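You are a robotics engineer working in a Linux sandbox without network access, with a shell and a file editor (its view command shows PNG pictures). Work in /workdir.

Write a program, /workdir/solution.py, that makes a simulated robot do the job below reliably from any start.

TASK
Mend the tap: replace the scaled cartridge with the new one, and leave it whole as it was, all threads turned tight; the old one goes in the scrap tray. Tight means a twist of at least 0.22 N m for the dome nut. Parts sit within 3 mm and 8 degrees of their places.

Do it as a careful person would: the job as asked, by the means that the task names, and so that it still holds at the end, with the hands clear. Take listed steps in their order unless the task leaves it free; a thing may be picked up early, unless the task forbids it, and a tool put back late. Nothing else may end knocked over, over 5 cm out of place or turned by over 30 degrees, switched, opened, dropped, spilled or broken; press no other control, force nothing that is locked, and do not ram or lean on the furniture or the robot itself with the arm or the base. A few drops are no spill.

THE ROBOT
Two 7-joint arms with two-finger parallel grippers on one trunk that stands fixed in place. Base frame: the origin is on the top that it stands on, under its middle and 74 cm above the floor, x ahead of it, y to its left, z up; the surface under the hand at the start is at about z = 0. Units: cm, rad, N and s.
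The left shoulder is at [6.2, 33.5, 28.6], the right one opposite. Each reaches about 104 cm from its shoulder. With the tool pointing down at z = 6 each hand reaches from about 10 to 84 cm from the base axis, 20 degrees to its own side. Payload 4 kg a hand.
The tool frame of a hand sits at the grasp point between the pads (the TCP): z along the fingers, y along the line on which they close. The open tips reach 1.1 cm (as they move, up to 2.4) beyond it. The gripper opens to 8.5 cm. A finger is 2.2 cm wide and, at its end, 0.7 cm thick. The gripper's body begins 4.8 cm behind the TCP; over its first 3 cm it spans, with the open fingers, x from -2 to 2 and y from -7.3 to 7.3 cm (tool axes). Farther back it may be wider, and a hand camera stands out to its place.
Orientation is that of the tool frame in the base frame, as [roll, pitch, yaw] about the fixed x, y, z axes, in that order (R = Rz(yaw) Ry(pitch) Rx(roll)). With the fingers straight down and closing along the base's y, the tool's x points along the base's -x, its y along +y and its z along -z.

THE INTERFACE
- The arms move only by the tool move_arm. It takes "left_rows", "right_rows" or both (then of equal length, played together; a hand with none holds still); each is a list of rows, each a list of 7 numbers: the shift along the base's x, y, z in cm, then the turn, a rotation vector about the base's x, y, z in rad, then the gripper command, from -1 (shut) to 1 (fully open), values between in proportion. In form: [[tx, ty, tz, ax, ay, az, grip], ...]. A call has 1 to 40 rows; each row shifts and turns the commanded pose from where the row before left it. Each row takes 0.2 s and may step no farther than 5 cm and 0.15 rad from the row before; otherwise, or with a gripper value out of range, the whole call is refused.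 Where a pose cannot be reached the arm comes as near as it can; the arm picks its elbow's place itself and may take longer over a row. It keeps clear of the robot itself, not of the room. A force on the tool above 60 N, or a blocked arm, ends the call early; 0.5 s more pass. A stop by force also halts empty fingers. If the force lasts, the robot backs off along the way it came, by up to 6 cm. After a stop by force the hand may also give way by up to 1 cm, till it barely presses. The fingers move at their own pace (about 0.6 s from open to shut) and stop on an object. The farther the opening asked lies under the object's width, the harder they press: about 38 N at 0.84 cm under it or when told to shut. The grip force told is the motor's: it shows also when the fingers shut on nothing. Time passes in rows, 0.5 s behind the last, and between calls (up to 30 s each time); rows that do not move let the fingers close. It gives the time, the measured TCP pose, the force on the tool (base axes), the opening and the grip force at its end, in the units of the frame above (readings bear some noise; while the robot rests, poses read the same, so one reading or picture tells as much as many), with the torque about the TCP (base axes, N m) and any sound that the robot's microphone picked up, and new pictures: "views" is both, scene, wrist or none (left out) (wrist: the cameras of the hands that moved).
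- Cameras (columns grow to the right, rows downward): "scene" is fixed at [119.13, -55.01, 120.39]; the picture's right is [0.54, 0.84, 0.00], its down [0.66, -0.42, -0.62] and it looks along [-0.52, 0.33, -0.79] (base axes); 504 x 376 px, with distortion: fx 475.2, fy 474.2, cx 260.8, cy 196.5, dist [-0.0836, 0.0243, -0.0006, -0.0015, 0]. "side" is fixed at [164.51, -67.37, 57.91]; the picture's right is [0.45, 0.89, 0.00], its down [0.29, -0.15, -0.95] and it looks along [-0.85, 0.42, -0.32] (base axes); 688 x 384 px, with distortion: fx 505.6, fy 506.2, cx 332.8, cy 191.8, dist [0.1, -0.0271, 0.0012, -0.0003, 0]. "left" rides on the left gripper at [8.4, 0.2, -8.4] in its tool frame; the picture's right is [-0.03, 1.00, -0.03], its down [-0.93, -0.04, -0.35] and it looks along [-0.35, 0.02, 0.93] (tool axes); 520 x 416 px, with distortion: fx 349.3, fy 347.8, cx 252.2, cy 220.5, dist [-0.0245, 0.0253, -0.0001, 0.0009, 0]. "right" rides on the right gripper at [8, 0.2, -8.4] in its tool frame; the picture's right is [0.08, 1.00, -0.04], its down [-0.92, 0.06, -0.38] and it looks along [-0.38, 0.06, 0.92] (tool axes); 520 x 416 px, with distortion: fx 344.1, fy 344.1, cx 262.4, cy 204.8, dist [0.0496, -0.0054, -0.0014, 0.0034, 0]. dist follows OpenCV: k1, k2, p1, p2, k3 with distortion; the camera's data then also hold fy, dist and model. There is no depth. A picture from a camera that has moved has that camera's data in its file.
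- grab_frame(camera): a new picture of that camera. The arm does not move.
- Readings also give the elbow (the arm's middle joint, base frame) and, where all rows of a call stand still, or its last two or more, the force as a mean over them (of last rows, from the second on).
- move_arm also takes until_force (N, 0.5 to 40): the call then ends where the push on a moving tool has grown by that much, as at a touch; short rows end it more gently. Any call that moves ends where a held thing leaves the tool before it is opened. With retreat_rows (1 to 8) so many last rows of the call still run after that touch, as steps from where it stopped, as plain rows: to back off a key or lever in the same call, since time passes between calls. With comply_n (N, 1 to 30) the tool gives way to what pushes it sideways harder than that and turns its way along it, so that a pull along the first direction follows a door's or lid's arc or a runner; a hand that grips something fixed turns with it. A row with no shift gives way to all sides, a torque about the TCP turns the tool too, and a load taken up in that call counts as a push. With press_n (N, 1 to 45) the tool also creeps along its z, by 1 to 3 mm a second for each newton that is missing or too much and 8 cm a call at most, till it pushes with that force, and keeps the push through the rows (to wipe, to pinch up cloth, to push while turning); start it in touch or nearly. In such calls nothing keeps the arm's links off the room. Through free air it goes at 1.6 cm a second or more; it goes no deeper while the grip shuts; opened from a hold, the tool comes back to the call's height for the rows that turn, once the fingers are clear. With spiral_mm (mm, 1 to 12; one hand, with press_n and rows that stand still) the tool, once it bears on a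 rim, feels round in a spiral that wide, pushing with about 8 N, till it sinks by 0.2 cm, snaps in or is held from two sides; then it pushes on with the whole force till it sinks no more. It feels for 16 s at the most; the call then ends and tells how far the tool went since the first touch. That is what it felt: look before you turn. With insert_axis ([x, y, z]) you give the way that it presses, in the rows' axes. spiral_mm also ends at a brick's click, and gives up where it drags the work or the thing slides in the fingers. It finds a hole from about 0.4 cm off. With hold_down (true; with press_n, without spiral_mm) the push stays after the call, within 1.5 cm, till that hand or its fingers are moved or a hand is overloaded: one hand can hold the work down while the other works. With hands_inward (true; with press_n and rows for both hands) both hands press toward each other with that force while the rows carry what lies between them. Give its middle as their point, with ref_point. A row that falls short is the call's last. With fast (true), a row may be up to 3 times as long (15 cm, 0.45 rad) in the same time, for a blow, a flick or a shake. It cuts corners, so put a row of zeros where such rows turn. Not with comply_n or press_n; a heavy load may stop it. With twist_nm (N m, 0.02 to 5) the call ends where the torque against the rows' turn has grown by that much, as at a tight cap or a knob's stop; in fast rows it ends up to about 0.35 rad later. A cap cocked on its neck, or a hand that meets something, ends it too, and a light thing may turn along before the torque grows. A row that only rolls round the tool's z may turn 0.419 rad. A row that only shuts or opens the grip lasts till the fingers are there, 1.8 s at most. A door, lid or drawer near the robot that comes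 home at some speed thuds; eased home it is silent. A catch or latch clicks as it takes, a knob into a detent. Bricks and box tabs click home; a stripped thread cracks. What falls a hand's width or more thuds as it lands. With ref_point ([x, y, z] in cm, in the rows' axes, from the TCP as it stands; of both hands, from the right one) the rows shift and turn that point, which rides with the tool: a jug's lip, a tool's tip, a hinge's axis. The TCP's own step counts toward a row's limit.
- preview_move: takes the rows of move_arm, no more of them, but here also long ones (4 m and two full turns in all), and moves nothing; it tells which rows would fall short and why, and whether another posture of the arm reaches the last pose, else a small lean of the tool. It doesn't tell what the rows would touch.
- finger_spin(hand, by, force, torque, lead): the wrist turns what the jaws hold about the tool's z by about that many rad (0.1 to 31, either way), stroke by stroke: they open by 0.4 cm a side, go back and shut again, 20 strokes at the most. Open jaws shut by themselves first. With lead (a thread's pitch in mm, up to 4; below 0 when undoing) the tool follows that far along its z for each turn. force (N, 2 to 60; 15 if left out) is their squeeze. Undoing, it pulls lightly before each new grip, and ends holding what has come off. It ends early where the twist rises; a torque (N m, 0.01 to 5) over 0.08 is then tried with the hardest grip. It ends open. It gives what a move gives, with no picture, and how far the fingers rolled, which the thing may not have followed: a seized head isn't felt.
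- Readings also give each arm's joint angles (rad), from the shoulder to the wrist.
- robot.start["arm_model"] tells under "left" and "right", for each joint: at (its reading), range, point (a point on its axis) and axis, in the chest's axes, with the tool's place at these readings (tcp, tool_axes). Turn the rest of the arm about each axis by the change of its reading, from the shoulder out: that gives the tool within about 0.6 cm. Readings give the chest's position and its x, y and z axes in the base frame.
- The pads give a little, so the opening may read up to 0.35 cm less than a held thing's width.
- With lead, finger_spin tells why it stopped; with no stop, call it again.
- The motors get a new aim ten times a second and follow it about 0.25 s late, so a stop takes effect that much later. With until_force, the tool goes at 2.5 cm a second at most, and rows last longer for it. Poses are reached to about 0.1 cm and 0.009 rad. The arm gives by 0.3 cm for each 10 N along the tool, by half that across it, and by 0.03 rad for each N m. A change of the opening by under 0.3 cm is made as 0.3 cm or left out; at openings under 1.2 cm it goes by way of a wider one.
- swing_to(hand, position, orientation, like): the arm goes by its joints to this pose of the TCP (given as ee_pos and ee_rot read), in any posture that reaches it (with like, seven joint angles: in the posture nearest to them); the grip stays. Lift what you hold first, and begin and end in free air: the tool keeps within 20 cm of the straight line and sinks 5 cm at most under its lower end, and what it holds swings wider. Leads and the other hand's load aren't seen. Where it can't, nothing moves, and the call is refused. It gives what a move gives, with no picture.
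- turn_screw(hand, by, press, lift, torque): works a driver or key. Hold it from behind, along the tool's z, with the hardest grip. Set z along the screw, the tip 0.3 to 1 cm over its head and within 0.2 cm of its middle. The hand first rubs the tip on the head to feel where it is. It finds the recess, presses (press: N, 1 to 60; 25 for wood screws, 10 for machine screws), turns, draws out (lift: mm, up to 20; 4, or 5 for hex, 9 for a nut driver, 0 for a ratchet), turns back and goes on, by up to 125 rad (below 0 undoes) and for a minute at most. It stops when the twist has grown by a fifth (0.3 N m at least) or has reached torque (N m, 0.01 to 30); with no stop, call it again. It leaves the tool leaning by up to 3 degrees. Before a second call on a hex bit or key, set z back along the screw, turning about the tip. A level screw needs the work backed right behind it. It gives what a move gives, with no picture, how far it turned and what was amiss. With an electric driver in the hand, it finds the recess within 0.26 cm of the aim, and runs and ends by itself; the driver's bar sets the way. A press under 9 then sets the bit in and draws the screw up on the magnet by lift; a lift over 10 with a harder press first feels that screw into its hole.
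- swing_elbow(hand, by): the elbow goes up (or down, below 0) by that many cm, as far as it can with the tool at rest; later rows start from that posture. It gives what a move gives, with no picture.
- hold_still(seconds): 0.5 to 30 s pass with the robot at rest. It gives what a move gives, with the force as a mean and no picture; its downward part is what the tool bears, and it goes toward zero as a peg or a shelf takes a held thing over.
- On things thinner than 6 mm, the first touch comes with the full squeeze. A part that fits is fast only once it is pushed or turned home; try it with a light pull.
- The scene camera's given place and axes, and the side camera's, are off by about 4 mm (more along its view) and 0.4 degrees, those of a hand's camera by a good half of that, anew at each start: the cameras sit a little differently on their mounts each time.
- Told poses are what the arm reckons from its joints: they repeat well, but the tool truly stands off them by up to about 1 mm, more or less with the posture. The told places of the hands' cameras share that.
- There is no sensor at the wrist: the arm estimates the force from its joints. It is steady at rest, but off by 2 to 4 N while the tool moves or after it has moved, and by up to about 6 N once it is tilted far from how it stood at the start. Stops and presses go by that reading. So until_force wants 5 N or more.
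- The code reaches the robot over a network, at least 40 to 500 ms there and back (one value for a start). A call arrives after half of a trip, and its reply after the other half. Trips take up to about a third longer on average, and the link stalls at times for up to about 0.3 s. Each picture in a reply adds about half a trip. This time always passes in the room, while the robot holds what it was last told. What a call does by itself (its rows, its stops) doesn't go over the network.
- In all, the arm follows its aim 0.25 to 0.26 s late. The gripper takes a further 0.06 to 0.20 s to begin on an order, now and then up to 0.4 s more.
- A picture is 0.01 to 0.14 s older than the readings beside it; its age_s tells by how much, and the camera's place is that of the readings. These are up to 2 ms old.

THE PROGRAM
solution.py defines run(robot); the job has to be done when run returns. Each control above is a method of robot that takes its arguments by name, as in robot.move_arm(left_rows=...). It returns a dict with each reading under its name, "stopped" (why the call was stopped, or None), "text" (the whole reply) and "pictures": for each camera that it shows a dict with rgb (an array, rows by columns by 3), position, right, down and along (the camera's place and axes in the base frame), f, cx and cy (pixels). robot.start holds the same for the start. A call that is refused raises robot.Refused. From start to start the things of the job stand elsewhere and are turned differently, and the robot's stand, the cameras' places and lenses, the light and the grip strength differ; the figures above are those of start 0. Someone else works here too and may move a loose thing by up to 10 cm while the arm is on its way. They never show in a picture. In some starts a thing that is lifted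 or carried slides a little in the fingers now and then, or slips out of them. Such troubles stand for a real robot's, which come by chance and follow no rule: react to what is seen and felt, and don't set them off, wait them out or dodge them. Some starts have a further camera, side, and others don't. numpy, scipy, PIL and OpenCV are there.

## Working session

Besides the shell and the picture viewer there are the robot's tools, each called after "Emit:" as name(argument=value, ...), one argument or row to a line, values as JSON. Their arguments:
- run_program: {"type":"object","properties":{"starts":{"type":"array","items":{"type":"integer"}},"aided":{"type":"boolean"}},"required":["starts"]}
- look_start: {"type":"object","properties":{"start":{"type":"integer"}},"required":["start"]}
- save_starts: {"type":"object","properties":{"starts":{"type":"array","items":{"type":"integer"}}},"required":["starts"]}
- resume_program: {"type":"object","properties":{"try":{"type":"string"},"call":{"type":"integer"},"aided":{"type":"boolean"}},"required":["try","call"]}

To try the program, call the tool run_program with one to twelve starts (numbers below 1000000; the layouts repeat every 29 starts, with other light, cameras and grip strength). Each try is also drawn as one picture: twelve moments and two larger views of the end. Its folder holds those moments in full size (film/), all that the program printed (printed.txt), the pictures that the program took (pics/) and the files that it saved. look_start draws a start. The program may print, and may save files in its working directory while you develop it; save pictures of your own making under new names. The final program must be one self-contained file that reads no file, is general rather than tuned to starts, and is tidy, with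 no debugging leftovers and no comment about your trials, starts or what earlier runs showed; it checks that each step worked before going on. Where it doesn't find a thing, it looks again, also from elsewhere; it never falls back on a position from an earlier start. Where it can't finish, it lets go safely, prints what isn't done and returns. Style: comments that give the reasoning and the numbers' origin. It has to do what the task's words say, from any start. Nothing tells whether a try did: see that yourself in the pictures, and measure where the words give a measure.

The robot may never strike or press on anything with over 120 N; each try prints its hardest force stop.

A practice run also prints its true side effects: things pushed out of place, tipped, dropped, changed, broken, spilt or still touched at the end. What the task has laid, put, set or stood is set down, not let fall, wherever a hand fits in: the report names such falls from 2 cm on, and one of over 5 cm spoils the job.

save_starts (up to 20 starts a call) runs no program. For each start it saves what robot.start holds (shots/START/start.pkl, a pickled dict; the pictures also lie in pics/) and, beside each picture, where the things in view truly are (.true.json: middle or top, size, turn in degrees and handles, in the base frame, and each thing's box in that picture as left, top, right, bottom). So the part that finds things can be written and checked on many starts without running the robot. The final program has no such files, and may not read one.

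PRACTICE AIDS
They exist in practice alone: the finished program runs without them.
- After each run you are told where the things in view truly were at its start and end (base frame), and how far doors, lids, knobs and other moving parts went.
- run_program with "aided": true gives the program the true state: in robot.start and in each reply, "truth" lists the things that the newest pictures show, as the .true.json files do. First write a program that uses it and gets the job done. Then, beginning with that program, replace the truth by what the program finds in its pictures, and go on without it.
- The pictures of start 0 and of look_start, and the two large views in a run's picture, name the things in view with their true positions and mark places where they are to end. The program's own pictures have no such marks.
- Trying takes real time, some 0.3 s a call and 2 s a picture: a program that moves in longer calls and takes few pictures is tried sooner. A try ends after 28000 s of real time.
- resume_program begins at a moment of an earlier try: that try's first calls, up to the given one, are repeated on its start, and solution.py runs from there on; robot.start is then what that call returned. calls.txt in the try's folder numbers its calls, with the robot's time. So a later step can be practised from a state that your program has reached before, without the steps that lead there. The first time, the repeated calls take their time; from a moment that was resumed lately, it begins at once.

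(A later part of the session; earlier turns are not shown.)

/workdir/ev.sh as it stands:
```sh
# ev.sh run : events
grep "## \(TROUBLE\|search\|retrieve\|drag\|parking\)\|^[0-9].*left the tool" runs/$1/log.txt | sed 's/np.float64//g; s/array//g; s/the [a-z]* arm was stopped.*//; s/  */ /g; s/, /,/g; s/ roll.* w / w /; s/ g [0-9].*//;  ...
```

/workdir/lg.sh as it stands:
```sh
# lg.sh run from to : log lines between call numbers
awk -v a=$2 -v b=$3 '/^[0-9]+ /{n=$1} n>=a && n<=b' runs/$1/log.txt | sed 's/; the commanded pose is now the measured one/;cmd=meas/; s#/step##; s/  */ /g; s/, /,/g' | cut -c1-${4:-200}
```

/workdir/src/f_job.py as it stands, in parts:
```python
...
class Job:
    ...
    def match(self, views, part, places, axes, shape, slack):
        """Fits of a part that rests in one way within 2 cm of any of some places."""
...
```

```bash
cd /workdir; cp -r src src_v7b; for r in runs/038_*; do echo "${r#runs/038_}: $(grep '## bring' $r/log.txt | awk '{printf "%d/%d ",$3,$4}') way $(grep '## way' $r/log.txt | awk '{printf "%s ",$3}') $(grep '## askew' $r/log.txt | cut -c4-)"; grep "^[0-9].*left the tool" $r/log.txt | sed 's/ roll.*//; s/^/     /'; done; cat ctx.sh; sh ctx.sh 038_start3033 "TROUBLE.*blocked" 14 6
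```

```text
start1: 14/16 14/23  way 0 0 13  askew 1.18 0.42 true 0.48
     445 892.3 rise/move/step l [24.67, -19.13, 16.19]
start1022: 26/25 14/30  way 0 0 0  askew 1.59 0.44 true 0.13
     177 329.3 set_down/move/step l [35.62, 9.65, 19.66]
     259 473.1 put_in_tray/travel/swing l [28.14, 21.2, 20.07]
     490 871.5 over_tap/travel/step l [63.34, 22.19, 20.09]
start1026: 14/21 14/17 14/20 14/19 14/20 14/20  way 0 0 7 5 8 14 3 9 6 9  askew 0.61 0.45 true -1.23
     179 420.3 set_down/move/step l [37.63, 4.66, 8.15]
     468 1055.9 rise/move/step l [57.83, 10.42, 17.86]
     588 1417.1 follow/move/step l [61.3, 5.22, 7.25]
     620 1501.9 follow/move/step l [59.26, 7.72, 7.22]
     713 1779.6 park/follow/swing l [68.07, 20.86, 7.86]
     866 2221.2 follow/move/step l [60.23, 7.29, 7.21]
start19: 22/31 22/32  way 0 0  askew 0.65 0.5 true -0.3
start2: 14/22 14/15 14/15  way 0 0  askew -0.63 0.49 true -0.41
     300 512.0 follow/move/step l [14.99, -2.44, 7.19]
start2011: 14/21 14/13  way 0 0  askew 0.29 0.58 true -0.55
start3012: 14/30 14/31  way 0 0 5  askew 2.45 0.51 true 0.78
     473 1041.2 rise/move/step l [58.65, 27.15, 14.44]
     561 1307.0 over_tap/travel/step l [62.22, 31.2, 19.13]
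start3014: 14/12 14/12 14/16 14/15 14/17  way 0 0 7  askew 0.81 0.6 true 0.37
     256 510.6 follow/move/step l [35.52, -14.7, 10.89]
     333 650.0 follow/move/step l [35.6, -7.19, 7.23]
start3018: 14/26 14/27 14/22 14/15  way 0 0  askew 0.37 0.49 true 0.05
     264 501.2 follow/move/step l [12.54, -17.94, 10.2]
start3021: 30/37 30/34 14/28 14/19 14/20  way 0 0 9  askew 2.65 0.58 true 2.96
     240 506.2 scrap_cartridge/remove/step l [64.06, 17.64, 19.26]
     505 1008.0 follow/move/step l [39.91, -1.06, 10.61]
     769 1496.9 follow/move/step l [48.86, 5.15, 7.45]
start3033: 14/12 14/14 14/26 14/24 14/28  way 0 0 0  askew 1.09 0.49 true 0.09
     252 521.3 rise/move/step l [18.63, -20.89, 17.02]
     287 591.3 rise/move/step l [17.97, -18.76, 19.37]
start3037: 14/14 18/19 14/17  way 0 0 6  askew 1.48 0.58 true 1.14
# ctx.sh run pattern before after [nth] [width]
n=$(grep -n "$2" runs/$1/log.txt | sed -n "${5:-1}p" | cut -d: -f1); sed -n "$((n-$3)),$((n+$4))p" runs/$1/log.txt | sed 's/; the commanded pose is now the measured one//; s#/step##; s/  */ /g; s/, /,/g; s/stopped in row/STOP/; s/([a-z]* hand): //; s/the torque grew by the amount asked/twist/' | cut -c1-${6:-175}
332 PIC 044_push_on-over_tap-check_tap new cartridge [24.7,-31.1,11.4] y13.0 t0
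## tap 0.9 moved [0.02,-0.0,0.0] err [-0.03,0.05,0.13] -0.2
333 675.6 gauge/jaws l [24.57,-31.07,20.75] roll 13.2 F [0.6,0.3,0.2] T -0.03 w 0.0 g 75 
334 676.6 gauge/move l [24.57,-31.07,20.74] roll 13.2 F [0.5,0.1,0.4] T -0.01 w 0.0 g 75 
335 681.3 feel/move l [24.6,-31.06,17.14] roll 13.2 F [0.2,-0.2,-1.3] T 0.06 w 0.0 g 74 {'until_force': 7} 
## gauge new cartridge 0.0
336 682.8 push_home/bear l [24.64,-31.11,17.15] roll 13.2 F [-0.3,2.3,6.0] T 0.04 w 0.0 g 83 
337 684.1 push_home/bear l [24.64,-31.07,17.14] roll 13.2 F [0.5,3.3,13.4] T -0.02 w 0.0 g 84 
338 685.5 push_home/bear l [24.61,-31.06,17.12] roll 13.1 F [-0.6,3.9,20.2] T -0.06 w 0.0 g 83 
339 686.8 push_home/bear l [24.6,-31.05,17.13] roll 13.1 F [-1.3,3.7,27.1] T -0.03 w 0.0 g 84 
340 688.2 push_home/bear l [24.59,-31.03,17.13] roll 13.1 F [-0.6,3.3,33.7] T -0.01 w 0.0 g 83 
341 689.4 push_home/bear l [24.58,-31.01,17.13] roll 13.1 F [-0.2,2.0,38.4] T -0.01 w 0.0 g 83 
342 690.5 push_home/bear l [24.58,-31.01,17.12] roll 13.2 F [-0.4,3.7,42.6] T 0.01 w 0.0 g 84 
343 692.0 push_home/bear l [24.56,-30.96,17.15] roll 13.2 F [-0.2,-0.2,1.0] T 0.06 w 0.0 g 74 ['stops so far: 1','STOP 1 the arm was blocked']
## TROUBLE fit the new cartridge the left arm was stopped: STOP 1 the arm was blocked 
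344 692.9 let_go/move l [24.56,-30.97,17.14] roll 13.2 F [0.1,-0.7,0.4] T -0.04 w 0.0 g 74 ['stops so far: 1']
345 694.3 rise/move l [24.55,-30.81,20.7] roll 13.2 F [0.1,-1.1,-1.4] T 0.09 w 0.0 g 74 ['stops so far: 1']
346 695.3 let_go/travel/swing r [22.03,-60.71,39.99] roll -60.1 F [-0.6,0.3,-1.7] T -0.16 w 0.0 g 68 [-1.1,0.0,-0.0,1.5,-0.0,1.6,0.0] ['stops so far: 1']
347 696.6 over_tap/travel/swing l [24.64,-31.05,20.79] roll 6.0 F [-0.1,-0.5,-1.5] T 0.05 w 0.0 g 74 [1.3,1.0,0.0,0.6,-0.0,1.6,-1.4] ['stops so far: 1']
348 PIC 045_recover-over_tap-check_tap new cartridge [24.7,-31.1,11.4] y14.0 t0
## tap 0.92 moved [-0.02,-0.0,0.0] err [-0.04,0.05,0.13] -0.3
```

```bash
cd /workdir && sh ctx.sh 038_start1022 "TROUBLE.*sit at" 42 2
```

```text
372 683.1 work_in/bear l [39.58,40.31,16.9] roll 150.7 F [-1.3,4.5,15.3] T 0.12 w 2.28 g 31 
373 683.8 work_in/bear l [39.58,40.31,16.46] roll 150.6 F [0.6,3.6,10.0] T 0.04 w 2.28 g 31 
374 684.8 work_in/bear l [39.6,40.32,16.45] roll 150.5 F [-1.0,1.6,19.3] T 0.0 w 2.28 g 31 
375 685.5 work_in/bear l [39.59,40.29,16.43] roll 150.5 F [2.1,1.4,20.1] T 0.0 w 2.28 g 31 
## work_in 0 1.7
376 686.7 put_on/work_in l [39.58,40.24,16.38] roll 154.0 F [3.0,3.0,19.6] T -0.25 w 2.28 g 31 
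## work_in 4 1.65
377 688.2 put_on/work_in l [39.63,40.25,16.29] roll 146.7 F [1.7,0.8,17.3] T 0.06 w 2.28 g 30 
378 689.0 work_in/bear l [39.63,40.24,16.28] roll 146.4 F [0.7,2.2,19.8] T -0.08 w 2.28 g 31 
## work_in -4 1.55
379 691.3 put_on/work_in l [39.54,40.11,16.08] roll 161.0 F [0.7,2.5,14.7] T -0.12 w 2.32 g 31 
380 692.1 work_in/bear l [39.55,40.1,16.07] roll 161.1 F [-0.4,2.5,19.5] T -0.05 w 2.32 g 31 
## work_in 11 1.34
381 695.2 put_on/work_in l [39.58,40.28,15.73] roll 140.3 F [3.8,4.5,13.2] T 0.32 w 2.28 g 30 
382 696.2 work_in/bear l [39.6,40.3,15.72] roll 140.0 F [1.7,3.1,20.5] T 0.23 w 2.28 g 31 
## work_in -11 0.99
383 698.1 put_on/work_in l [39.59,40.23,15.53] roll 150.0 F [3.4,0.1,15.7] T -0.27 w 2.32 g 31 
384 698.9 work_in/bear l [39.59,40.22,15.52] roll 150.2 F [2.2,1.3,19.6] T -0.19 w 2.32 g 31 
## work_in 0 0.79
385 700.0 work_in/move l [39.66,40.24,15.54] roll 150.5 F [1.4,0.1,-0.6] T -0.05 w 2.32 g 31 
386 704.9 push_on/put_on l [40.36,40.15,14.6] roll 150.0 F [2.3,1.9,0.9] T -0.1 w 2.32 g 30 {'press_n': 20,'spiral_mm': 4} ['the left tool went since the first touch: [0.71,-0
## spiral new cartridge -0.13 [-0.08,0.44]
387 705.9 release/jaws l [40.36,40.15,14.6] roll 150.0 F [1.9,1.9,0.5] T -0.1 w 3.59 g 0 
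388 707.2 rise/move l [40.02,40.54,20.08] roll 150.0 F [0.4,0.7,0.1] T -0.09 w 3.59 g 0 
389 708.0 rise/move l [40.03,40.55,20.08] roll 150.0 F [0.2,1.3,-0.1] T -0.08 w 3.59 g 0 
390 709.3 over_tap/travel/swing l [40.7,39.64,20.08] roll 149.9 F [-0.6,0.6,0.7] T -0.04 w 3.59 g 0 [-0.2,0.2,-0.0,2.0,0.0,0.9,-2.4] 
391 PIC 047_push_on-over_tap-check_tap new cartridge [40.5,39.8,11.5] y-161.0 t4
## tap 0.67 moved [0.03,0.0,0.0] err [0.08,-0.1,0.15] 0.1
392 712.8 gauge/jaws l [40.65,39.63,20.08] roll 149.9 F [-0.2,0.5,1.4] T -0.06 w 0.0 g 25 
393 713.6 gauge/move l [40.66,39.63,20.09] roll 149.9 F [-0.2,0.5,1.4] T -0.04 w 0.0 g 25 
394 717.2 feel/move l [40.76,39.69,17.2] roll 149.9 F [1.0,1.4,-1.7] T 0.01 w 0.0 g 24 {'until_force': 7} 
## gauge new cartridge 0.59
395 718.3 push_home/bear l [40.77,39.66,17.15] roll 149.9 F [-2.0,-0.4,14.1] T -0.02 w 0.0 g 25 
396 719.5 push_home/bear l [40.79,39.62,17.15] roll 149.8 F [-4.0,-1.8,27.2] T -0.07 w 0.0 g 25 
397 720.6 push_home/bear l [40.82,39.54,17.12] roll 149.7 F [-3.9,-2.1,39.2] T -0.1 w 0.0 g 25 
398 721.6 push_home/bear l [40.82,39.51,17.11] roll 149.6 F [-3.8,-1.3,45.5] T -0.16 w 0.0 g 25 
399 722.4 push_home/bear l [40.81,39.5,17.11] roll 149.6 F [-0.3,-0.4,44.3] T -0.14 w 0.0 g 25 
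400 724.3 push_home/move l [40.65,39.68,18.21] roll 150.0 F [1.0,1.9,-1.4] T -0.12 w 0.0 g 25 
401 725.0 gauge/jaws l [40.63,39.66,18.17] roll 149.9 F [1.1,1.8,-1.3] T -0.12 w 0.0 g 24 
402 725.8 gauge/move l [40.62,39.53,18.14] roll 149.9 F [1.6,2.5,-1.5] T -0.08 w 0.0 g 25 
403 727.8 feel/move l [40.62,39.66,17.16] roll 149.9 F [1.4,0.9,1.6] T 0.0 w 0.0 g 25 {'until_force': 7} 
## gauge new cartridge 0.55
## TROUBLE fit the new cartridge the new cartridge does not sit at its height 
404 728.5 let_go/move l [40.63,39.56,17.16] roll 149.9 F [1.5,1.7,1.3] T 0.01 w 0.0 g 25 
405 729.5 rise/move l [40.56,39.58,20.12] roll 149.9 F [0.4,0.7,-0.5] T -0.05 w 0.0 g 25 
```

```bash
cd /workdir && grep -h "heard: snap" runs/03[0-8]_*/log.txt | sed 's/.* F \[[^,]*, [^,]*, \([^]]*\)\].*/\1/' | sort -n | awk '{printf "%d ",$1}'; echo; grep -l "push_home/bear.*blocked" runs/03*/log.txt; sh lg.sh 038_start3021 232 410 170 | grep -v "hold_tap\|let_tap_go\|travel/swing\|## draw\|rise/move\|gauge/\|bear\|## hold\|## touch" | sed 's/stopped in row/STOP/; s/ T [-0-9.]* / /' | awk '/remove\/draw/{c++; if(c%4) next} {print}' | head -80
```

```text
-1 -1 0 6 13 15 16 17 17 18 20 22 22 23 23 23 24 24 25 25 25 26 27 27 27 27 30 30 31 31 31 32 33 33 33 33 34 34 34 35 35 35 35 36 36 36 36 37 37 37 37 38 40 43 
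runs/038_start3033/log.txt
235 494.8 remove/draw l [63.93,17.88,15.8] roll -7.1 F [-0.2,-0.3,-14.1] w 2.2 g 24 
239 503.2 remove/draw l [64.0,17.92,17.5] roll -6.8 F [2.4,0.0,-9.2] w 1.08 g 25 
240 506.2 scrap_cartridge/remove l [64.06,17.64,19.26] roll -6.7 F [-0.1,1.1,0.2] w 0.0 g 20 ['STOP 9 (left hand): the held thing left the tool;cmd=meas
## TROUBLE put the old cartridge in the tray the left arm was stopped: STOP 9 (left hand): the held thing left the tool;cmd=meas 
241 507.3 let_go/move l [64.05,17.63,19.27] roll -6.7 F [0.3,1.6,-0.1] w 0.0 g 20 
249 526.3 over_tap/travel l [64.07,17.6,19.2] roll 41.7 F [0.0,2.2,-1.6] w 0.0 g 21 
252 PIC 026_recover-over_tap-check_tap scaled cartridge [63.8,17.9,12.9] y156.0 t0
## tap 0.88 moved [-0.1,-0.08,0.0] err [0.07,-0.24,-0.11] -0.4
255 535.3 feel/move l [64.01,17.59,18.49] roll 41.1 F [-1.2,1.7,0.5] w 0.0 g 20 {'until_force': 7} 
## gauge old cartridge 1.93
258 PIC 027_remove-over_tap-check_tap scaled cartridge [63.8,17.9,12.9] y156.0 t1
## tap 0.89 moved [0.01,0.02,0.0] err [0.08,-0.21,-0.11] -0.3
261 542.6 feel/move l [64.03,17.59,18.45] roll 41.1 F [-0.7,1.1,-0.7] w 0.0 g 20 {'until_force': 7} 
## gauge old cartridge 1.89
263 545.3 remove/travel l [64.04,17.72,19.54] roll -14.1 F [0.5,0.9,-0.6] w 0.0 g 20 
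266 551.2 open_for/jaws l [61.92,18.17,19.56] roll -14.9 F [1.2,1.0,-1.2] w 3.68 g 0 
## tap 0.86 moved [0.12,0.06,0.0] err [0.2,-0.16,-0.11] 0.0
275 573.9 feel/move r [63.95,12.25,5.83] roll -89.6 F [0.9,1.4,2.5] w 0.0 g 19 {'until_force': 12} 
276 576.2 feel/move r [64.04,12.19,5.22] roll -89.2 F [-0.1,1.1,1.7] w 0.0 g 18 {'until_force': 7} 
284 PIC 029_scrap_cartridge-remove-check_tap 
## tap 0.83 moved [-0.0,0.0,0.0] err [0.2,-0.15,-0.11] -0.0
285 587.1 take/move l [62.32,18.2,18.99] roll -14.9 F [0.0,-0.7,-0.6] w 3.68 g 0 
286 591.2 feel/move l [63.89,17.81,15.52] roll -14.9 F [0.0,1.5,-0.5] w 3.68 g 0 {'until_force': 7} 
287 592.5 grip/jaws l [63.85,17.75,15.57] roll -14.9 F [0.0,1.0,-0.1] w 2.2 g 25 
291 600.6 remove/draw l [63.8,17.86,16.09] roll -22.4 F [-0.1,0.6,-16.7] w 2.2 g 25 
294 607.4 scrap_cartridge/remove l [63.88,17.78,18.41] roll -22.9 F [1.0,1.3,-16.5] w 0.84 g 25 
## TROUBLE put the old cartridge in the tray the old cartridge does not come off 
295 608.7 let_go/move l [64.0,17.69,18.4] roll -23.1 F [-2.1,2.0,-7.0] w 0.84 g 24 
296 611.3 let_go/jaws l [64.01,17.68,18.36] roll -23.1 F [0.3,1.5,0.0] w 2.44 g 0 
306 632.9 over_tap/travel l [63.43,17.98,19.51] roll 45.3 F [-1.2,0.0,-1.2] w 2.44 g 0 [0.3,0.5,0.2,1.7,-0.3,0.6,-0.7] 
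309 PIC 030_recover-over_tap-check_tap scaled cartridge [63.8,17.9,13.0] y157.0 t1
## tap 0.87 moved [-0.11,-0.07,0.0] err [0.09,-0.22,-0.11] -0.2
312 643.2 feel/move l [64.04,17.61,18.59] roll 41.0 F [-0.9,1.4,-0.6] w 0.0 g 18 {'until_force': 7} 
## gauge old cartridge 2.03
315 PIC 031_remove-over_tap-check_tap scaled cartridge [63.8,17.9,13.0] y157.0 t0
## tap 0.9 moved [-0.04,0.01,0.0] err [0.05,-0.21,-0.11] -0.4
318 650.3 feel/move l [63.97,17.61,18.56] roll 41.0 F [-0.8,0.6,0.8] w 0.0 g 18 {'until_force': 7} 
## gauge old cartridge 2.0
320 653.1 remove/travel l [63.97,17.63,19.56] roll -14.2 F [-0.6,0.5,-0.4] w 0.0 g 18 
323 659.0 open_for/jaws l [61.89,18.15,19.59] roll -14.7 F [0.2,1.1,-2.2] w 3.68 g 0 
## tap 0.85 moved [0.14,0.03,0.0] err [0.19,-0.18,-0.11] 0.0
332 680.8 feel/move r [63.94,12.21,5.82] roll -89.5 F [0.0,1.7,1.0] w 0.0 g 18 {'until_force': 12} 
333 682.8 feel/move r [64.02,12.12,5.23] roll -89.6 F [0.9,1.0,3.0] w 0.0 g 18 {'until_force': 7} 
340 PIC 033_scrap_cartridge-remove-check_tap 
## tap 0.81 moved [0.0,0.0,0.0] err [0.2,-0.18,-0.11] -0.0
341 692.1 take/move l [62.34,18.13,19.11] roll -14.7 F [0.2,1.0,-1.4] w 3.68 g 0 
342 696.2 feel/move l [63.87,17.7,15.63] roll -14.7 F [-0.4,1.5,-1.4] w 3.68 g 0 {'until_force': 7} 
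343 697.7 grip/jaws l [63.87,17.72,15.68] roll -14.7 F [-0.2,1.8,-1.1] w 2.2 g 25 
345 701.2 remove/draw l [63.81,17.77,15.82] roll -22.6 F [-2.3,0.7,-13.7] w 2.2 g 24 
349 709.5 remove/draw l [63.83,17.73,16.71] roll -22.3 F [-0.9,0.2,-17.1] w 2.2 g 25 
350 712.1 scrap_cartridge/remove l [63.91,17.74,18.41] roll -22.5 F [0.3,0.4,-14.6] w 0.84 g 25 
## TROUBLE put the old cartridge in the tray the old cartridge does not come off 
351 713.4 let_go/move l [63.91,17.74,18.42] roll -22.5 F [-4.6,2.0,-5.7] w 0.84 g 25 
352 715.8 let_go/jaws l [63.89,17.76,18.29] roll -22.5 F [-1.7,0.1,0.1] w 2.44 g 0 
362 737.9 over_tap/travel l [63.46,17.91,19.54] roll 45.7 F [-0.8,0.1,-0.4] w 2.44 g 0 [0.3,0.5,0.2,1.7,-0.3,0.6,-0.7] 
365 PIC 034_recover-over_tap-check_tap scaled cartridge [63.7,17.9,13.2] y157.0 t3
## tap 0.86 moved [-0.12,-0.02,0.0] err [0.08,-0.2,-0.11] -0.3
368 747.3 feel/move l [64.04,17.64,18.75] roll 40.9 F [0.2,1.7,-0.1] w 0.0 g 18 {'until_force': 7} 
## gauge old cartridge 2.19
371 PIC 035_remove-over_tap-check_tap scaled cartridge [63.7,17.9,13.2] y157.0 t1
## tap 0.85 moved [-0.05,0.01,0.0] err [0.03,-0.19,-0.11] -0.4
374 754.5 feel/move l [64.02,17.68,18.73] roll 40.9 F [-0.3,0.2,0.0] w 0.0 g 18 {'until_force': 7} 
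## gauge old cartridge 2.17
376 757.3 remove/travel l [63.96,17.71,19.56] roll -13.8 F [0.0,2.3,-0.7] w 0.0 g 18 
379 763.2 open_for/jaws l [61.94,18.19,19.58] roll -14.6 F [-0.4,1.7,-0.6] w 3.68 g 0 
## tap 0.82 moved [0.14,0.06,0.0] err [0.16,-0.13,-0.11] -0.4
388 785.7 feel/move r [63.94,12.26,5.96] roll -89.3 F [0.3,1.1,1.9] w 0.0 g 18 {'until_force': 12} 
389 787.9 feel/move r [63.99,12.2,5.24] roll -89.3 F [1.2,0.4,2.9] w 0.0 g 18 {'until_force': 7} 
397 PIC 037_scrap_cartridge-remove-check_tap 
## tap 0.77 moved [-0.01,0.0,0.0] err [0.15,-0.12,-0.11] -0.5
398 798.3 take/move l [62.2,18.23,19.27] roll -14.7 F [-0.4,1.0,-0.7] w 3.68 g 0 
399 802.4 feel/move l [63.78,17.8,15.78] roll -14.6 F [-0.2,0.8,-1.5] w 3.68 g 0 {'until_force': 7} 
400 803.6 grip/jaws l [63.77,17.81,15.84] roll -14.7 F [0.0,0.7,-1.3] w 2.2 g 25 
404 811.3 remove/draw l [63.72,17.9,16.39] roll -22.3 F [-0.2,-0.1,-16.2] w 2.2 g 24 
406 816.9 scrap_cartridge/remove l [63.65,17.81,18.78] roll -6.7 F [-1.3,1.8,-1.3] w 2.2 g 24 
```

```bash
cd /workdir; sh ctx.sh 038_start3021 "TROUBLE.*in the way" 20 14 1 165 | sed 's/ T [-0-9.]* / /'; echo; sh ev.sh 038_start1026 60 | grep -v "TROUBLE" | sed -n 6,40p
```

```text
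## see new cartridge 0 0.6 [69.69,-3.14,-0.21] err [-0.03,-0.14,-0.21] [0,0,-12] 
445 887.0 take/move l [69.37,-2.87,9.02] roll -29.6 F [0.2,1.6,-0.9] w 3.8 g 0 
446 890.6 feel/move l [69.83,-3.09,5.52] roll -29.6 F [0.2,1.6,-0.7] w 3.8 g 0 {'until_force': 7} 
447 892.3 grip/jaws l [69.87,-3.17,5.74] roll -29.6 F [0.8,1.7,1.0] w 2.2 g 24 
## parking new cartridge [34.04,-4.77,-0.11] 0.0 [11.369999885559082]
## way 9
448 898.7 follow/move l [69.84,-3.19,10.73] roll -29.7 F [-0.5,0.0,-2.5] w 2.2 g 26 
449 900.4 park/follow/swing l [65.32,-3.49,10.78] roll -32.4 F [0.0,1.0,-0.8] w 2.2 g 25 [0.5,1.0,-0.0,0.9,0.0,1.1,0.0] 
450 901.9 park/follow/swing l [60.88,-3.57,10.72] roll -35.2 F [-1.4,1.1,-2.2] w 2.2 g 25 [0.6,0.9,0.0,1.1,-0.0,1.0,0.0] 
451 903.5 park/follow/swing l [56.45,-3.86,10.83] roll -38.5 F [0.7,0.8,-1.5] w 2.2 g 25 [0.6,0.8,-0.0,1.3,0.0,0.9,0.0] 
452 905.0 park/follow/swing l [51.96,-4.08,10.8] roll -41.4 F [1.4,2.0,-0.8] w 2.2 g 25 [0.7,0.7,-0.0,1.4,0.0,0.8,0.0] 
453 906.4 park/follow/swing l [47.57,-4.22,10.9] roll -44.5 F [-0.1,2.8,-2.0] w 2.2 g 25 [0.7,0.7,-0.0,1.6,0.0,0.7,0.0] 
454 907.8 park/follow/swing l [43.12,-4.46,10.86] roll -47.6 F [0.6,0.6,-2.1] w 2.2 g 25 [0.8,0.6,-0.0,1.7,-0.0,0.7,0.1] 
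455 909.1 park/follow/swing l [38.56,-4.72,10.89] roll -50.3 F [0.0,2.3,-0.3] w 2.2 g 25 [0.8,0.6,-0.0,1.8,-0.0,0.6,0.0] 
456 910.4 park/follow/swing l [34.17,-4.88,10.85] roll -53.3 F [1.4,1.5,-1.5] w 2.2 g 25 [0.9,0.5,-0.0,1.9,0.0,0.6,-0.0] 
457 PIC 045_push_on-fetch-park new cartridge [34.0,-4.7,8.3] y154.0 t0
## load new cartridge 0.49 0.63 seen [0.0,0.0,0.0] [0,0,-2] true [0.07,-0.03,-0.19] [2,0,-12] 0
458 913.2 set_down/move l [34.13,-4.94,7.77] roll -53.3 F [0.0,0.9,0.3] w 1.12 g 25 
459 914.9 feel/move l [34.21,-4.96,7.64] roll -53.3 F [-0.3,1.2,0.0] w 1.12 g 25 {'until_force': 7} 
## setdown [0.09,-0.04,1.9]
## TROUBLE fit the new cartridge something is in the way under the new cartridge 
460 915.9 let_go/move l [34.21,-4.98,7.64] roll -53.3 F [-0.3,1.2,0.1] w 1.12 g 25 
461 917.4 let_go/jaws l [34.16,-4.96,7.65] roll -53.3 F [-0.1,0.9,0.0] w 2.72 g 0 
462 919.9 rise/move l [33.47,-4.02,14.53] roll -53.3 F [1.0,0.3,-1.3] w 2.72 g 0 
463 921.6 rise/move l [33.45,-3.94,19.48] roll -53.3 F [1.0,0.8,-1.4] w 2.72 g 0 
464 923.0 let_go/travel/swing r [21.99,-60.66,39.99] roll -60.0 F [0.7,0.7,1.1] w 0.0 g 19 [-0.9,0.0,0.2,1.6,-0.0,1.6,0.0] 
465 924.8 over_tap/travel l [33.45,-3.97,19.48] roll 1.8 F [0.3,1.7,-1.3] w 2.72 g 0 
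466 927.4 over_tap/travel/swing l [49.9,2.33,19.67] roll 18.9 F [-1.6,-0.4,-0.9] w 2.72 g 0 [0.6,0.6,0.0,1.4,0.0,1.1,-1.0] 
467 929.6 over_tap/travel/swing l [64.06,17.78,19.54] roll 41.2 F [-0.7,1.0,-0.9] w 2.72 g 0 [0.3,0.8,0.0,1.0,-0.0,1.3,-1.0] 
468 PIC 046_recover-over_tap-check_tap new cartridge [34.3,-5.2,3.1] y156.0 t0
## tap 0.84 moved [-0.05,-0.09,0.0] err [0.1,-0.21,-0.11] -0.2
469 931.2 rise/move l [64.04,17.75,19.56] roll 41.1 F [-0.6,1.2,-0.9] w 2.72 g 0 
470 932.9 search/jaws l [64.04,17.75,19.55] roll 41.1 F [-0.6,1.1,-0.9] w 8.48 g 0 
471 934.5 go_round/travel l [64.06,17.79,19.55] roll -14.4 F [0.3,0.9,-1.5] w 8.48 g 0 
472 936.9 go_round/travel/swing l [50.51,2.14,19.53] roll -35.8 F [-0.3,0.7,-1.8] w 8.48 g 0 [0.6,0.6,-0.0,1.3,0.0,1.2,-0.0] 

## search ((0.51),([72.3,11.4,1.6]),-48,177) MISS 0.3 true [74.3,9.3,0.9] y-47.0 t180
## search ((0.49),([72.3,11.4,1.7]),-48,178) MISS 0.2 true [74.3,9.3,0.9] y-47.0 t180
## retrieve lever width 3.64 lean 33.0 spin 80.0 out [0.0,-0.0,0.0]
## parking lever [60.17,4.64,-0.38] 1.57 [10.60]
## search ((0.42),([60.8,4.9,1.4]),-31,89) MISS 0.2 true [62.7,2.4,1.2] y-32.0 t90
## retrieve lever width 3.64 lean 0.0 spin 47.0 out [0.0,-0.0,0.0]
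## parking lever [60.17,4.64,-0.38] 1.57 [10.60]
## search ((0.49),([61.3,5.3,-0.5]),-40,1) MISS 0.2 true [63.5,3.4,0.9] y-40.0 t0
588 1417.1 follow/move/step l [61.3,5.22,7.25] w 0.0
## search ((0.51),([60.7,5.5,-0.5]),-44,0) MISS 0.2 true [62.8,3.6,0.9] y-44.0 t0
620 1501.9 follow/move/step l [59.26,7.72,7.22] w 0.0
## search ((0.57),([53.1,2.7,1.6]),-59,177) MISS 0.3 true [54.7,0.3,0.9] y-58.0 t180
## search ((0.61),([53.1,2.7,1.8]),-58,178) MISS 0.3 true [54.7,0.3,0.9] y-58.0 t180
## retrieve lever width 3.64 lean 33.0 spin 80.0 out [0.0,-0.0,0.0]
## parking lever [67.67,27.14,-0.38] -1.57 [9.84]
## search ((0.43),([68.3,26.2,1.5]),0,102) MISS 0.4 true [71.1,27.7,1.2] y0.0 t90
## retrieve lever width 3.64 lean 18.0 spin 59.65 out [0.0,0.0,0.0]
## parking lever [67.67,7.14,-0.38] -1.05 [9.10]
713 1779.6 park/follow/swing l [68.07,20.86,7.86] w 0.0
## search ((0.47),([71.1,15. ,1.6]),-87,177) MISS 0.3 true [71.4,12.1,0.9] y-86.0 t180
## search ((0.47),([71.1,15. ,1.7]),-87,177) MISS 0.3 true [71.4,12.1,0.9] y-86.0 t180
## retrieve lever width 3.64 lean 18.0 spin 0.0 out [0.0,-0.0,0.0]
## parking lever [65.15,9.63,-0.38] -2.09 [8.57]
## search ((0.55),([65.2,9.6,1.7]),-86,177) MISS 0.3 true [65.5,6.7,0.9] y-84.0 t180
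## retrieve lever width 3.64 lean 33.0 spin 80.0 out [0.0,-0.0,0.0]
## parking lever [67.65,27.13,-0.38] 1.57 [9.82]
## search ((0.37),([68.2,27.8,1.4]),-8,92) MISS 0.1 true [70.8,26.2,1.2] y-9.0 t90
## retrieve lever width 3.64 lean 18.0 spin 49.61 out [0.0,0.0,0.0]
## parking lever [60.15,4.63,-0.38] -1.57 [10.59]
## search ((0.53),([61.4,5.5,-0.5]),-51,1) MISS 0.2 true [63.2,3.2,0.9] y-51.0 t0
866 2221.2 follow/move/step l [60.23,7.29,7.21] w 0.0
## search ((0.42),([69.1,3.7,1.3]),-113,97) MISS 0.8 true [66.7,1.7,1.2] y-115.0 t90
## search ((0.42),([69.1,3.7,1.4]),-113,97) MISS 0.8 true [66.7,1.7,1.2] y-115.0 t90
## retrieve lever width 3.64 lean 18.0 spin 55.31 out [0.0,-0.0,0.0]
## parking lever [60.16,4.62,-0.38] 1.57 [10.59]
```

```bash
cd /workdir && sh lg.sh 038_start1022 346 371 165 | sed 's/ T [-0-9.]* / /' | grep -v "travel/swing"; grep -h "## see new cartridge 0 " runs/03[468]_*/log.txt | sed 's/.*\[0, 0, \([-0-9]*\)\].*/\1/' | sort -n | tr '\n' ' '
```

```text
346 644.7 rise/move l [65.75,33.95,20.09] roll -162.7 F [0.3,3.7,-1.0] w 3.76 g 0 
347 650.6 fetch/travel l [65.76,33.95,20.11] roll 156.3 F [-0.9,1.7,-0.4] w 3.76 g 0 [0.4,1.0,1.2,1.1,-0.9,1.6,-2.2] 
351 656.9 open_for/jaws l [65.74,33.99,20.11] roll 157.7 F [-2.4,2.8,1.2] w 3.76 g 0 
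352 658.9 fetch/move l [65.78,33.97,10.17] roll 157.7 F [1.5,1.3,0.0] w 3.76 g 0 
353 PIC 045_push_on-fetch-see_part 
## see new cartridge 0 0.5 [65.8,34.0,-0.65] err [0.09,-0.08,0.05] [0,0,0] 
354 660.0 take/move l [65.8,33.96,8.75] roll 157.7 F [0.0,2.9,3.5] w 3.76 g 0 
355 663.5 feel/move l [65.86,33.99,5.2] roll 157.7 F [0.8,1.0,1.4] w 3.76 g 0 {'until_force': 7} 
356 664.7 grip/jaws l [65.85,33.98,5.16] roll 157.7 F [0.7,1.4,1.6] w 2.32 g 31 
## bring 26.0 25.78
357 666.0 follow/move l [65.81,33.98,10.15] roll 157.7 F [2.6,1.5,-0.6] w 2.32 g 32 
358 667.0 follow/move l [66.04,33.95,10.13] roll 149.0 F [1.7,1.9,0.7] w 2.32 g 31 
359 669.0 rise/move l [66.03,33.96,20.14] roll 149.1 F [-0.4,1.7,0.2] w 2.24 g 31 
362 PIC 046_bring-over_tap-check_tap new cartridge [40.5,39.7,16.4] y-154.0 t0
## load new cartridge 0.17 0.54 seen [0.26,0.03,1.34] [0,4,1] true [0.04,0.02,1.21] [0,0,3] 0
## tap 0.92 moved [-0.02,-0.08,0.0] err [0.05,-0.1,0.15] 0.1
363 674.0 put_on/move l [40.5,39.75,18.44] roll 150.1 F [1.6,2.0,-0.2] w 2.24 g 31 
364 676.0 feel/move l [40.45,39.7,17.45] roll 150.1 F [2.2,2.4,0.6] w 2.28 g 30 {'until_force': 7} 
## put_on new cartridge 2.72
365 677.2 feel/move l [40.46,39.71,17.45] roll 150.0 F [1.3,1.9,0.5] w 2.28 g 31 {'until_force': 7} 
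## put_on new cartridge 2.72
366 678.0 put_on/work_in l [40.45,39.71,17.45] roll 150.5 F [1.5,2.4,0.2] w 2.28 g 30 
367 679.1 work_in/bear l [40.48,39.75,17.44] roll 150.4 F [-1.8,2.8,13.6] w 2.28 g 30 
368 680.1 work_in/bear l [40.4,39.84,17.38] roll 150.5 F [-1.7,3.5,18.6] w 2.28 g 31 
369 680.8 work_in/bear l [40.2,39.98,17.26] roll 150.6 F [-2.1,3.8,17.6] w 2.28 g 31 
370 681.6 work_in/bear l [40.08,40.07,17.19] roll 150.6 F [-2.1,4.8,20.1] w 2.28 g 31 
371 682.3 work_in/bear l [39.79,40.22,17.04] roll 150.7 F [-1.9,4.2,18.1] w 2.28 g 31 
-34 -18 -18 -13 -12 -8 -4 -1 -1 -1 -1 -1 -1 -1 -1 -1 ## see new cartridge 0 None None err None ## see new cartridge 0 None None err None ## see new cartridge 0 None None err None ## see new cartridge 0 None None err None ## see new cartridge 0 None None err None ## see new cartridge 0 None None err None ## see new cartridge 0 None None err None ## see new cartridge 0 None None err None ## see new cartridge 0 None None err None ## see new cartridge 0 None None err None 0 0 0 0 0 0 0 0 0 0 0 0 0 0 0 0 0 0 0 0 0 0 0 0 0 0 0 0 0 0 0 0 0 0 0 0 0 0 0 0 0 0 0 0 0 0 0 0 0 0 0 0 0 0 0 0 0 0 0 0 0 0 0 1 1 1 1 1 1 1 1 1 3 22 
```

```bash
cd /workdir && python - <<'E'
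import glob,re
for f in sorted(glob.glob('runs/03[0-8]_*/log.txt')):
    L=[l for l in open(f) if l.startswith('##')]
    for i,l in enumerate(L):
        m=re.match(r'## load (new cartridge|lever|dome nut) (\S+) (\S+) seen (\[.*?\]) (\[.*?\])\s+true (\[.*?\]) (\[.*?\])',l)
        if m and any(x.startswith('## put_on') for x in L[i+1:i+3]):
            s,sr,t,tr=map(eval,m.groups()[3:])
            if abs(t[2])>.5 or abs(s[2])>.4 or max(map(abs,tr))>4:
                nxt=[x for x in L[i+2:i+22]]
                k=next((j for j,x in enumerate(nxt) if x.startswith(('## see','## parking','## hold '))),len(nxt)); nxt=nxt[:k]
                print(f[5:-8],m.group(1),'seen',s,sr,'true',t,tr,'work',sum('work_in' in x for x in nxt),'spiral',sum('spiral' in x for x in nxt),[x[-40:-2] for x in nxt if 'TROUBLE' in x])
E
```

```text
030_start14 dome nut seen [0.0, 0.0, 0.0] [0, 0, 0] true [-0.07, 0.01, 0.04] [0, 0, -44] work 0 spiral 0 []
030_start16 dome nut seen [0.0, 0.0, 0.0] [0, 0, -1] true [-0.06, 0.05, -0.0] [0, 0, -56] work 4 spiral 0 []
030_start18 dome nut seen [0.0, 0.0, 0.0] [0, 0, 0] true [-0.15, -0.03, 0.12] [0, 0, 137] work 0 spiral 0 []
030_start20 dome nut seen [0.0, 0.0, 0.0] [0, 0, 0] true [-0.16, -0.02, 0.06] [0, 0, -55] work 4 spiral 0 []
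030_start22 dome nut seen [0.0, 0.0, 0.0] [0, 0, 0] true [-0.05, 0.13, -0.05] [0, 0, -154] work 2 spiral 0 []
030_start23 dome nut seen [0.0, 0.0, 0.0] [0, 0, 0] true [-0.15, -0.04, 0.21] [0, 0, -44] work 0 spiral 0 []
030_start24 dome nut seen [0.0, 0.0, 0.0] [0, 0, 1] true [-0.02, -0.06, 0.14] [0, 0, -90] work 0 spiral 0 []
030_start25 dome nut seen [0.0, 0.0, 0.0] [0, 0, 0] true [0.04, 0.1, 0.0] [0, 0, -130] work 0 spiral 0 []
030_start27 dome nut seen [0.0, 0.0, 0.0] [0, 0, 1] true [-0.04, 0.0, 0.2] [0, 0, -136] work 0 spiral 0 []
030_start27 dome nut seen [0.0, 0.0, 0.0] [0, 0, 0] true [-0.01, 0.02, 0.19] [0, 0, -92] work 0 spiral 0 []
030_start28 dome nut seen [0.0, 0.0, 0.0] [0, 0, -1] true [-0.13, -0.01, -0.02] [0, 0, 166] work 0 spiral 0 []
030_start5 dome nut seen [0.0, 0.0, 0.0] [0, 0, -1] true [-0.08, 0.0, -0.14] [0, 0, 144] work 0 spiral 0 []
033_start10 dome nut seen [0.0, 0.0, 0.0] [0, 0, 0] true [-0.03, -0.02, 0.12] [0, 0, 46] work 0 spiral 0 []
033_start12 dome nut seen [0.0, 0.0, 0.0] [0, 0, 0] true [-0.02, -0.01, 0.05] [0, 0, 16] work 0 spiral 0 []
033_start18 dome nut seen [0.0, 0.0, 0.0] [0, 0, 0] true [-0.14, -0.0, 0.1] [0, 0, 112] work 0 spiral 0 ['ut to 4.5 cm, which is not the dome nu']
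033_start18 dome nut seen [0.0, 0.0, 0.0] [0, 0, -1] true [-0.16, -0.02, 0.06] [0, 0, 87] work 0 spiral 0 []
033_start21 dome nut seen [0.0, 0.0, 0.0] [0, 0, -1] true [-0.07, 0.06, 0.04] [0, 0, -34] work 0 spiral 0 []
033_start26 dome nut seen [0.0, 0.0, 0.0] [0, 0, 0] true [-0.1, -0.01, -0.0] [0, 0, -117] work 0 spiral 0 []
033_start27 dome nut seen [0.0, 0.0, 0.0] [0, 0, 1] true [-0.02, -0.03, 0.37] [0, 1, -134] work 0 spiral 0 []
033_start9 dome nut seen [0.0, 0.0, 0.0] [0, 0, 0] true [0.02, 0.09, 0.02] [0, 0, 158] work 0 spiral 0 []
033_start9 lever seen [0.0, 0.0, 0.0] [0, 0, -4] true [-0.14, 0.04, 0.22] [0, 0, -5] work 1 spiral 0 []
034_start1015 dome nut seen [0.0, 0.0, 0.0] [0, 0, 0] true [-0.09, -0.01, 0.13] [0, 0, -140] work 0 spiral 0 []
034_start1016 dome nut seen [0.0, 0.0, 0.0] [0, 0, 0] true [-0.07, 0.11, 0.18] [0, 0, -101] work 0 spiral 0 []
034_start1017 dome nut seen [0.0, 0.0, 0.0] [0, 0, 0] true [-0.06, 0.01, 0.17] [0, 0, -137] work 0 spiral 0 []
034_start1018 dome nut seen [0.0, 0.0, 0.0] [0, 0, 1] true [0.09, 0.05, -0.05] [0, 0, 54] work 6 spiral 1 []
034_start1019 new cartridge seen [-0.05, -0.01, 0.54] [0, 1, -8] true [-0.06, 0.07, 0.39] [0, 0, -9] work 0 spiral 0 []
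034_start1019 dome nut seen [0.0, 0.0, 0.0] [0, 0, 0] true [0.0, 0.13, 0.07] [0, 0, 60] work 0 spiral 0 []
034_start1021 dome nut seen [0.0, 0.0, 0.0] [0, 0, 1] true [-0.1, 0.06, 0.02] [0, 0, 133] work 7 spiral 1 []
034_start1022 dome nut seen [0.09, 0.03, 0.7] [0, 0, -3] true [-0.02, 0.03, 0.65] [0, 0, -136] work 1 spiral 0 []
034_start1023 dome nut seen [0.0, 0.0, 0.0] [0, 0, 0] true [0.0, 0.03, 0.34] [0, 0, -89] work 0 spiral 0 []
034_start1026 dome nut seen [0.0, 0.0, 0.0] [0, 0, 0] true [0.02, 0.02, -0.11] [0, 0, 23] work 0 spiral 0 []
034_start1030 dome nut seen [0.0, 0.0, 0.0] [0, 0, 0] true [-0.08, -0.03, -0.11] [0, 0, -163] work 1 spiral 0 []
034_start1032 dome nut seen [0.0, 0.0, 0.0] [0, 0, 0] true [-0.06, -0.01, 0.2] [0, 0, -106] work 0 spiral 0 []
034_start1034 dome nut seen [0.0, 0.0, 0.0] [0, 0, 0] true [-0.2, -0.03, 0.29] [0, 0, -42] work 5 spiral 0 []
036_start3011 dome nut seen [0.0, 0.0, 0.0] [0, 0, 0] true [-0.09, -0.02, 0.16] [0, 0, -91] work 0 spiral 0 []
036_start3011 dome nut seen [0.0, 0.0, 0.0] [0, 0, 0] true [-0.09, -0.04, 0.15] [0, 0, -22] work 0 spiral 0 []
036_start3012 new cartridge seen [0.0, 0.0, 0.0] [0, 0, 0] true [-29.59, 5.95, 14.38] [0, 0, 42] work 1 spiral 0 ['commanded pose is now the measured one']
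036_start3013 dome nut seen [0.0, 0.0, 0.0] [0, 0, 0] true [0.05, 0.03, -0.02] [0, 0, -125] work 0 spiral 0 []
036_start3014 dome nut seen [0.0, 0.0, 0.0] [0, 0, 1] true [-0.07, 0.0, 0.11] [0, 0, -129] work 0 spiral 0 []
036_start3015 dome nut seen [0.0, 0.0, 0.0] [0, 0, 0] true [-0.03, 0.04, 0.05] [0, 0, 166] work 0 spiral 0 []
036_start3016 dome nut seen [0.0, 0.0, 0.0] [0, 0, 0] true [-0.09, 0.01, 0.15] [0, 0, -142] work 0 spiral 0 []
036_start3017 dome nut seen [0.0, 0.0, 0.0] [0, 0, 1] true [-0.11, 0.07, 0.12] [0, 0, -34] work 0 spiral 0 []
036_start3018 dome nut seen [0.0, 0.0, 0.0] [0, 0, 0] true [-0.09, 0.01, 0.14] [-1, 0, -105] work 0 spiral 0 []
036_start3021 dome nut seen [0.0, 0.0, 0.0] [0, 0, 0] true [-0.03, 0.13, -0.08] [0, 0, 138] work 6 spiral 1 []
036_start3026 dome nut seen [0.0, 0.0, 0.0] [0, 0, 0] true [0.02, -0.0, 0.18] [0, 0, 123] work 0 spiral 0 []
036_start3033 dome nut seen [0.0, 0.0, 0.0] [0, 0, 2] true [-0.01, -0.01, 0.01] [0, 0, -69] work 6 spiral 1 []
036_start3037 dome nut seen [0.0, 0.0, 0.0] [0, 0, 1] true [-0.07, 0.05, -0.0] [0, 0, -99] work 0 spiral 0 []
037_start19 dome nut seen [0.0, 0.0, 0.0] [0, 0, 1] true [-0.1, 0.01, 0.21] [0, 0, -37] work 0 spiral 0 []
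037_start2 dome nut seen [0.0, 0.0, 0.0] [0, 0, 1] true [-0.13, -0.03, 0.32] [0, 0, -132] work 0 spiral 0 []
037_start4 dome nut seen [0.0, 0.0, 0.0] [0, 0, 0] true [-0.04, 0.08, -0.04] [0, 0, 29] work 0 spiral 0 []
037_start8 dome nut seen [0.0, 0.0, 0.0] [0, 0, 0] true [-0.08, -0.02, 0.1] [0, 0, 46] work 0 spiral 0 []
038_start1 dome nut seen [0.0, 0.0, 0.0] [0, 0, 0] true [-0.03, -0.1, 0.18] [-1, 0, -90] work 0 spiral 0 []
038_start1022 new cartridge seen [0.26, 0.03, 1.34] [0, 4, 1] true [0.04, 0.02, 1.21] [0, 0, 3] work 6 spiral 1 ['w cartridge does not sit at its height']
038_start1022 dome nut seen [0.0, 0.0, 0.0] [0, 0, 0] true [0.03, -0.03, 0.12] [0, 0, -94] work 0 spiral 0 []
038_start1026 dome nut seen [0.0, 0.0, 0.0] [0, 0, 0] true [-0.01, 0.01, -0.02] [0, 0, 46] work 0 spiral 0 []
038_start19 dome nut seen [0.0, 0.0, 0.0] [0, 0, 0] true [-0.31, 0.05, 0.24] [0, 0, -49] work 6 spiral 1 []
038_start2 dome nut seen [0.0, 0.0, 0.0] [0, 0, 0] true [-0.09, -0.02, 0.21] [0, 0, -111] work 0 spiral 0 []
038_start2011 dome nut seen [0.0, 0.0, 0.0] [0, 0, 0] true [-0.0, -0.03, 0.23] [0, 0, -131] work 0 spiral 0 []
038_start2011 lever seen [0.0, 0.0, 0.0] [0, 0, 2] true [-0.03, -0.08, 0.59] [0, 0, 2] work 0 spiral 0 []
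038_start3012 dome nut seen [0.0, 0.0, 0.0] [0, 0, 0] true [-0.07, 0.01, 0.14] [0, 0, 124] work 4 spiral 0 []
038_start3012 lever seen [-0.17, 0.02, 0.43] [0, -6, 1] true [-0.02, -0.1, 1.41] [0, 0, 0] work 0 spiral 0 []
038_start3014 dome nut seen [0.0, 0.0, 0.0] [0, 0, 0] true [-0.09, -0.0, 0.09] [0, 0, 113] work 0 spiral 0 []
038_start3018 dome nut seen [0.0, 0.0, 0.0] [0, 0, 0] true [-0.01, -0.07, 0.16] [0, 0, -113] work 0 spiral 0 []
038_start3021 dome nut seen [0.0, 0.0, 0.0] [0, 0, 0] true [-0.02, 0.06, -0.04] [0, 0, 138] work 0 spiral 0 []
038_start3033 dome nut seen [0.0, 0.0, 0.0] [0, 0, 0] true [-0.12, 0.0, 0.11] [0, 0, -95] work 4 spiral 0 []
038_start3037 dome nut seen [0.0, 0.0, 0.0] [0, 0, 0] true [-0.15, 0.08, 0.04] [0, 0, -72] work 0 spiral 0 []
```

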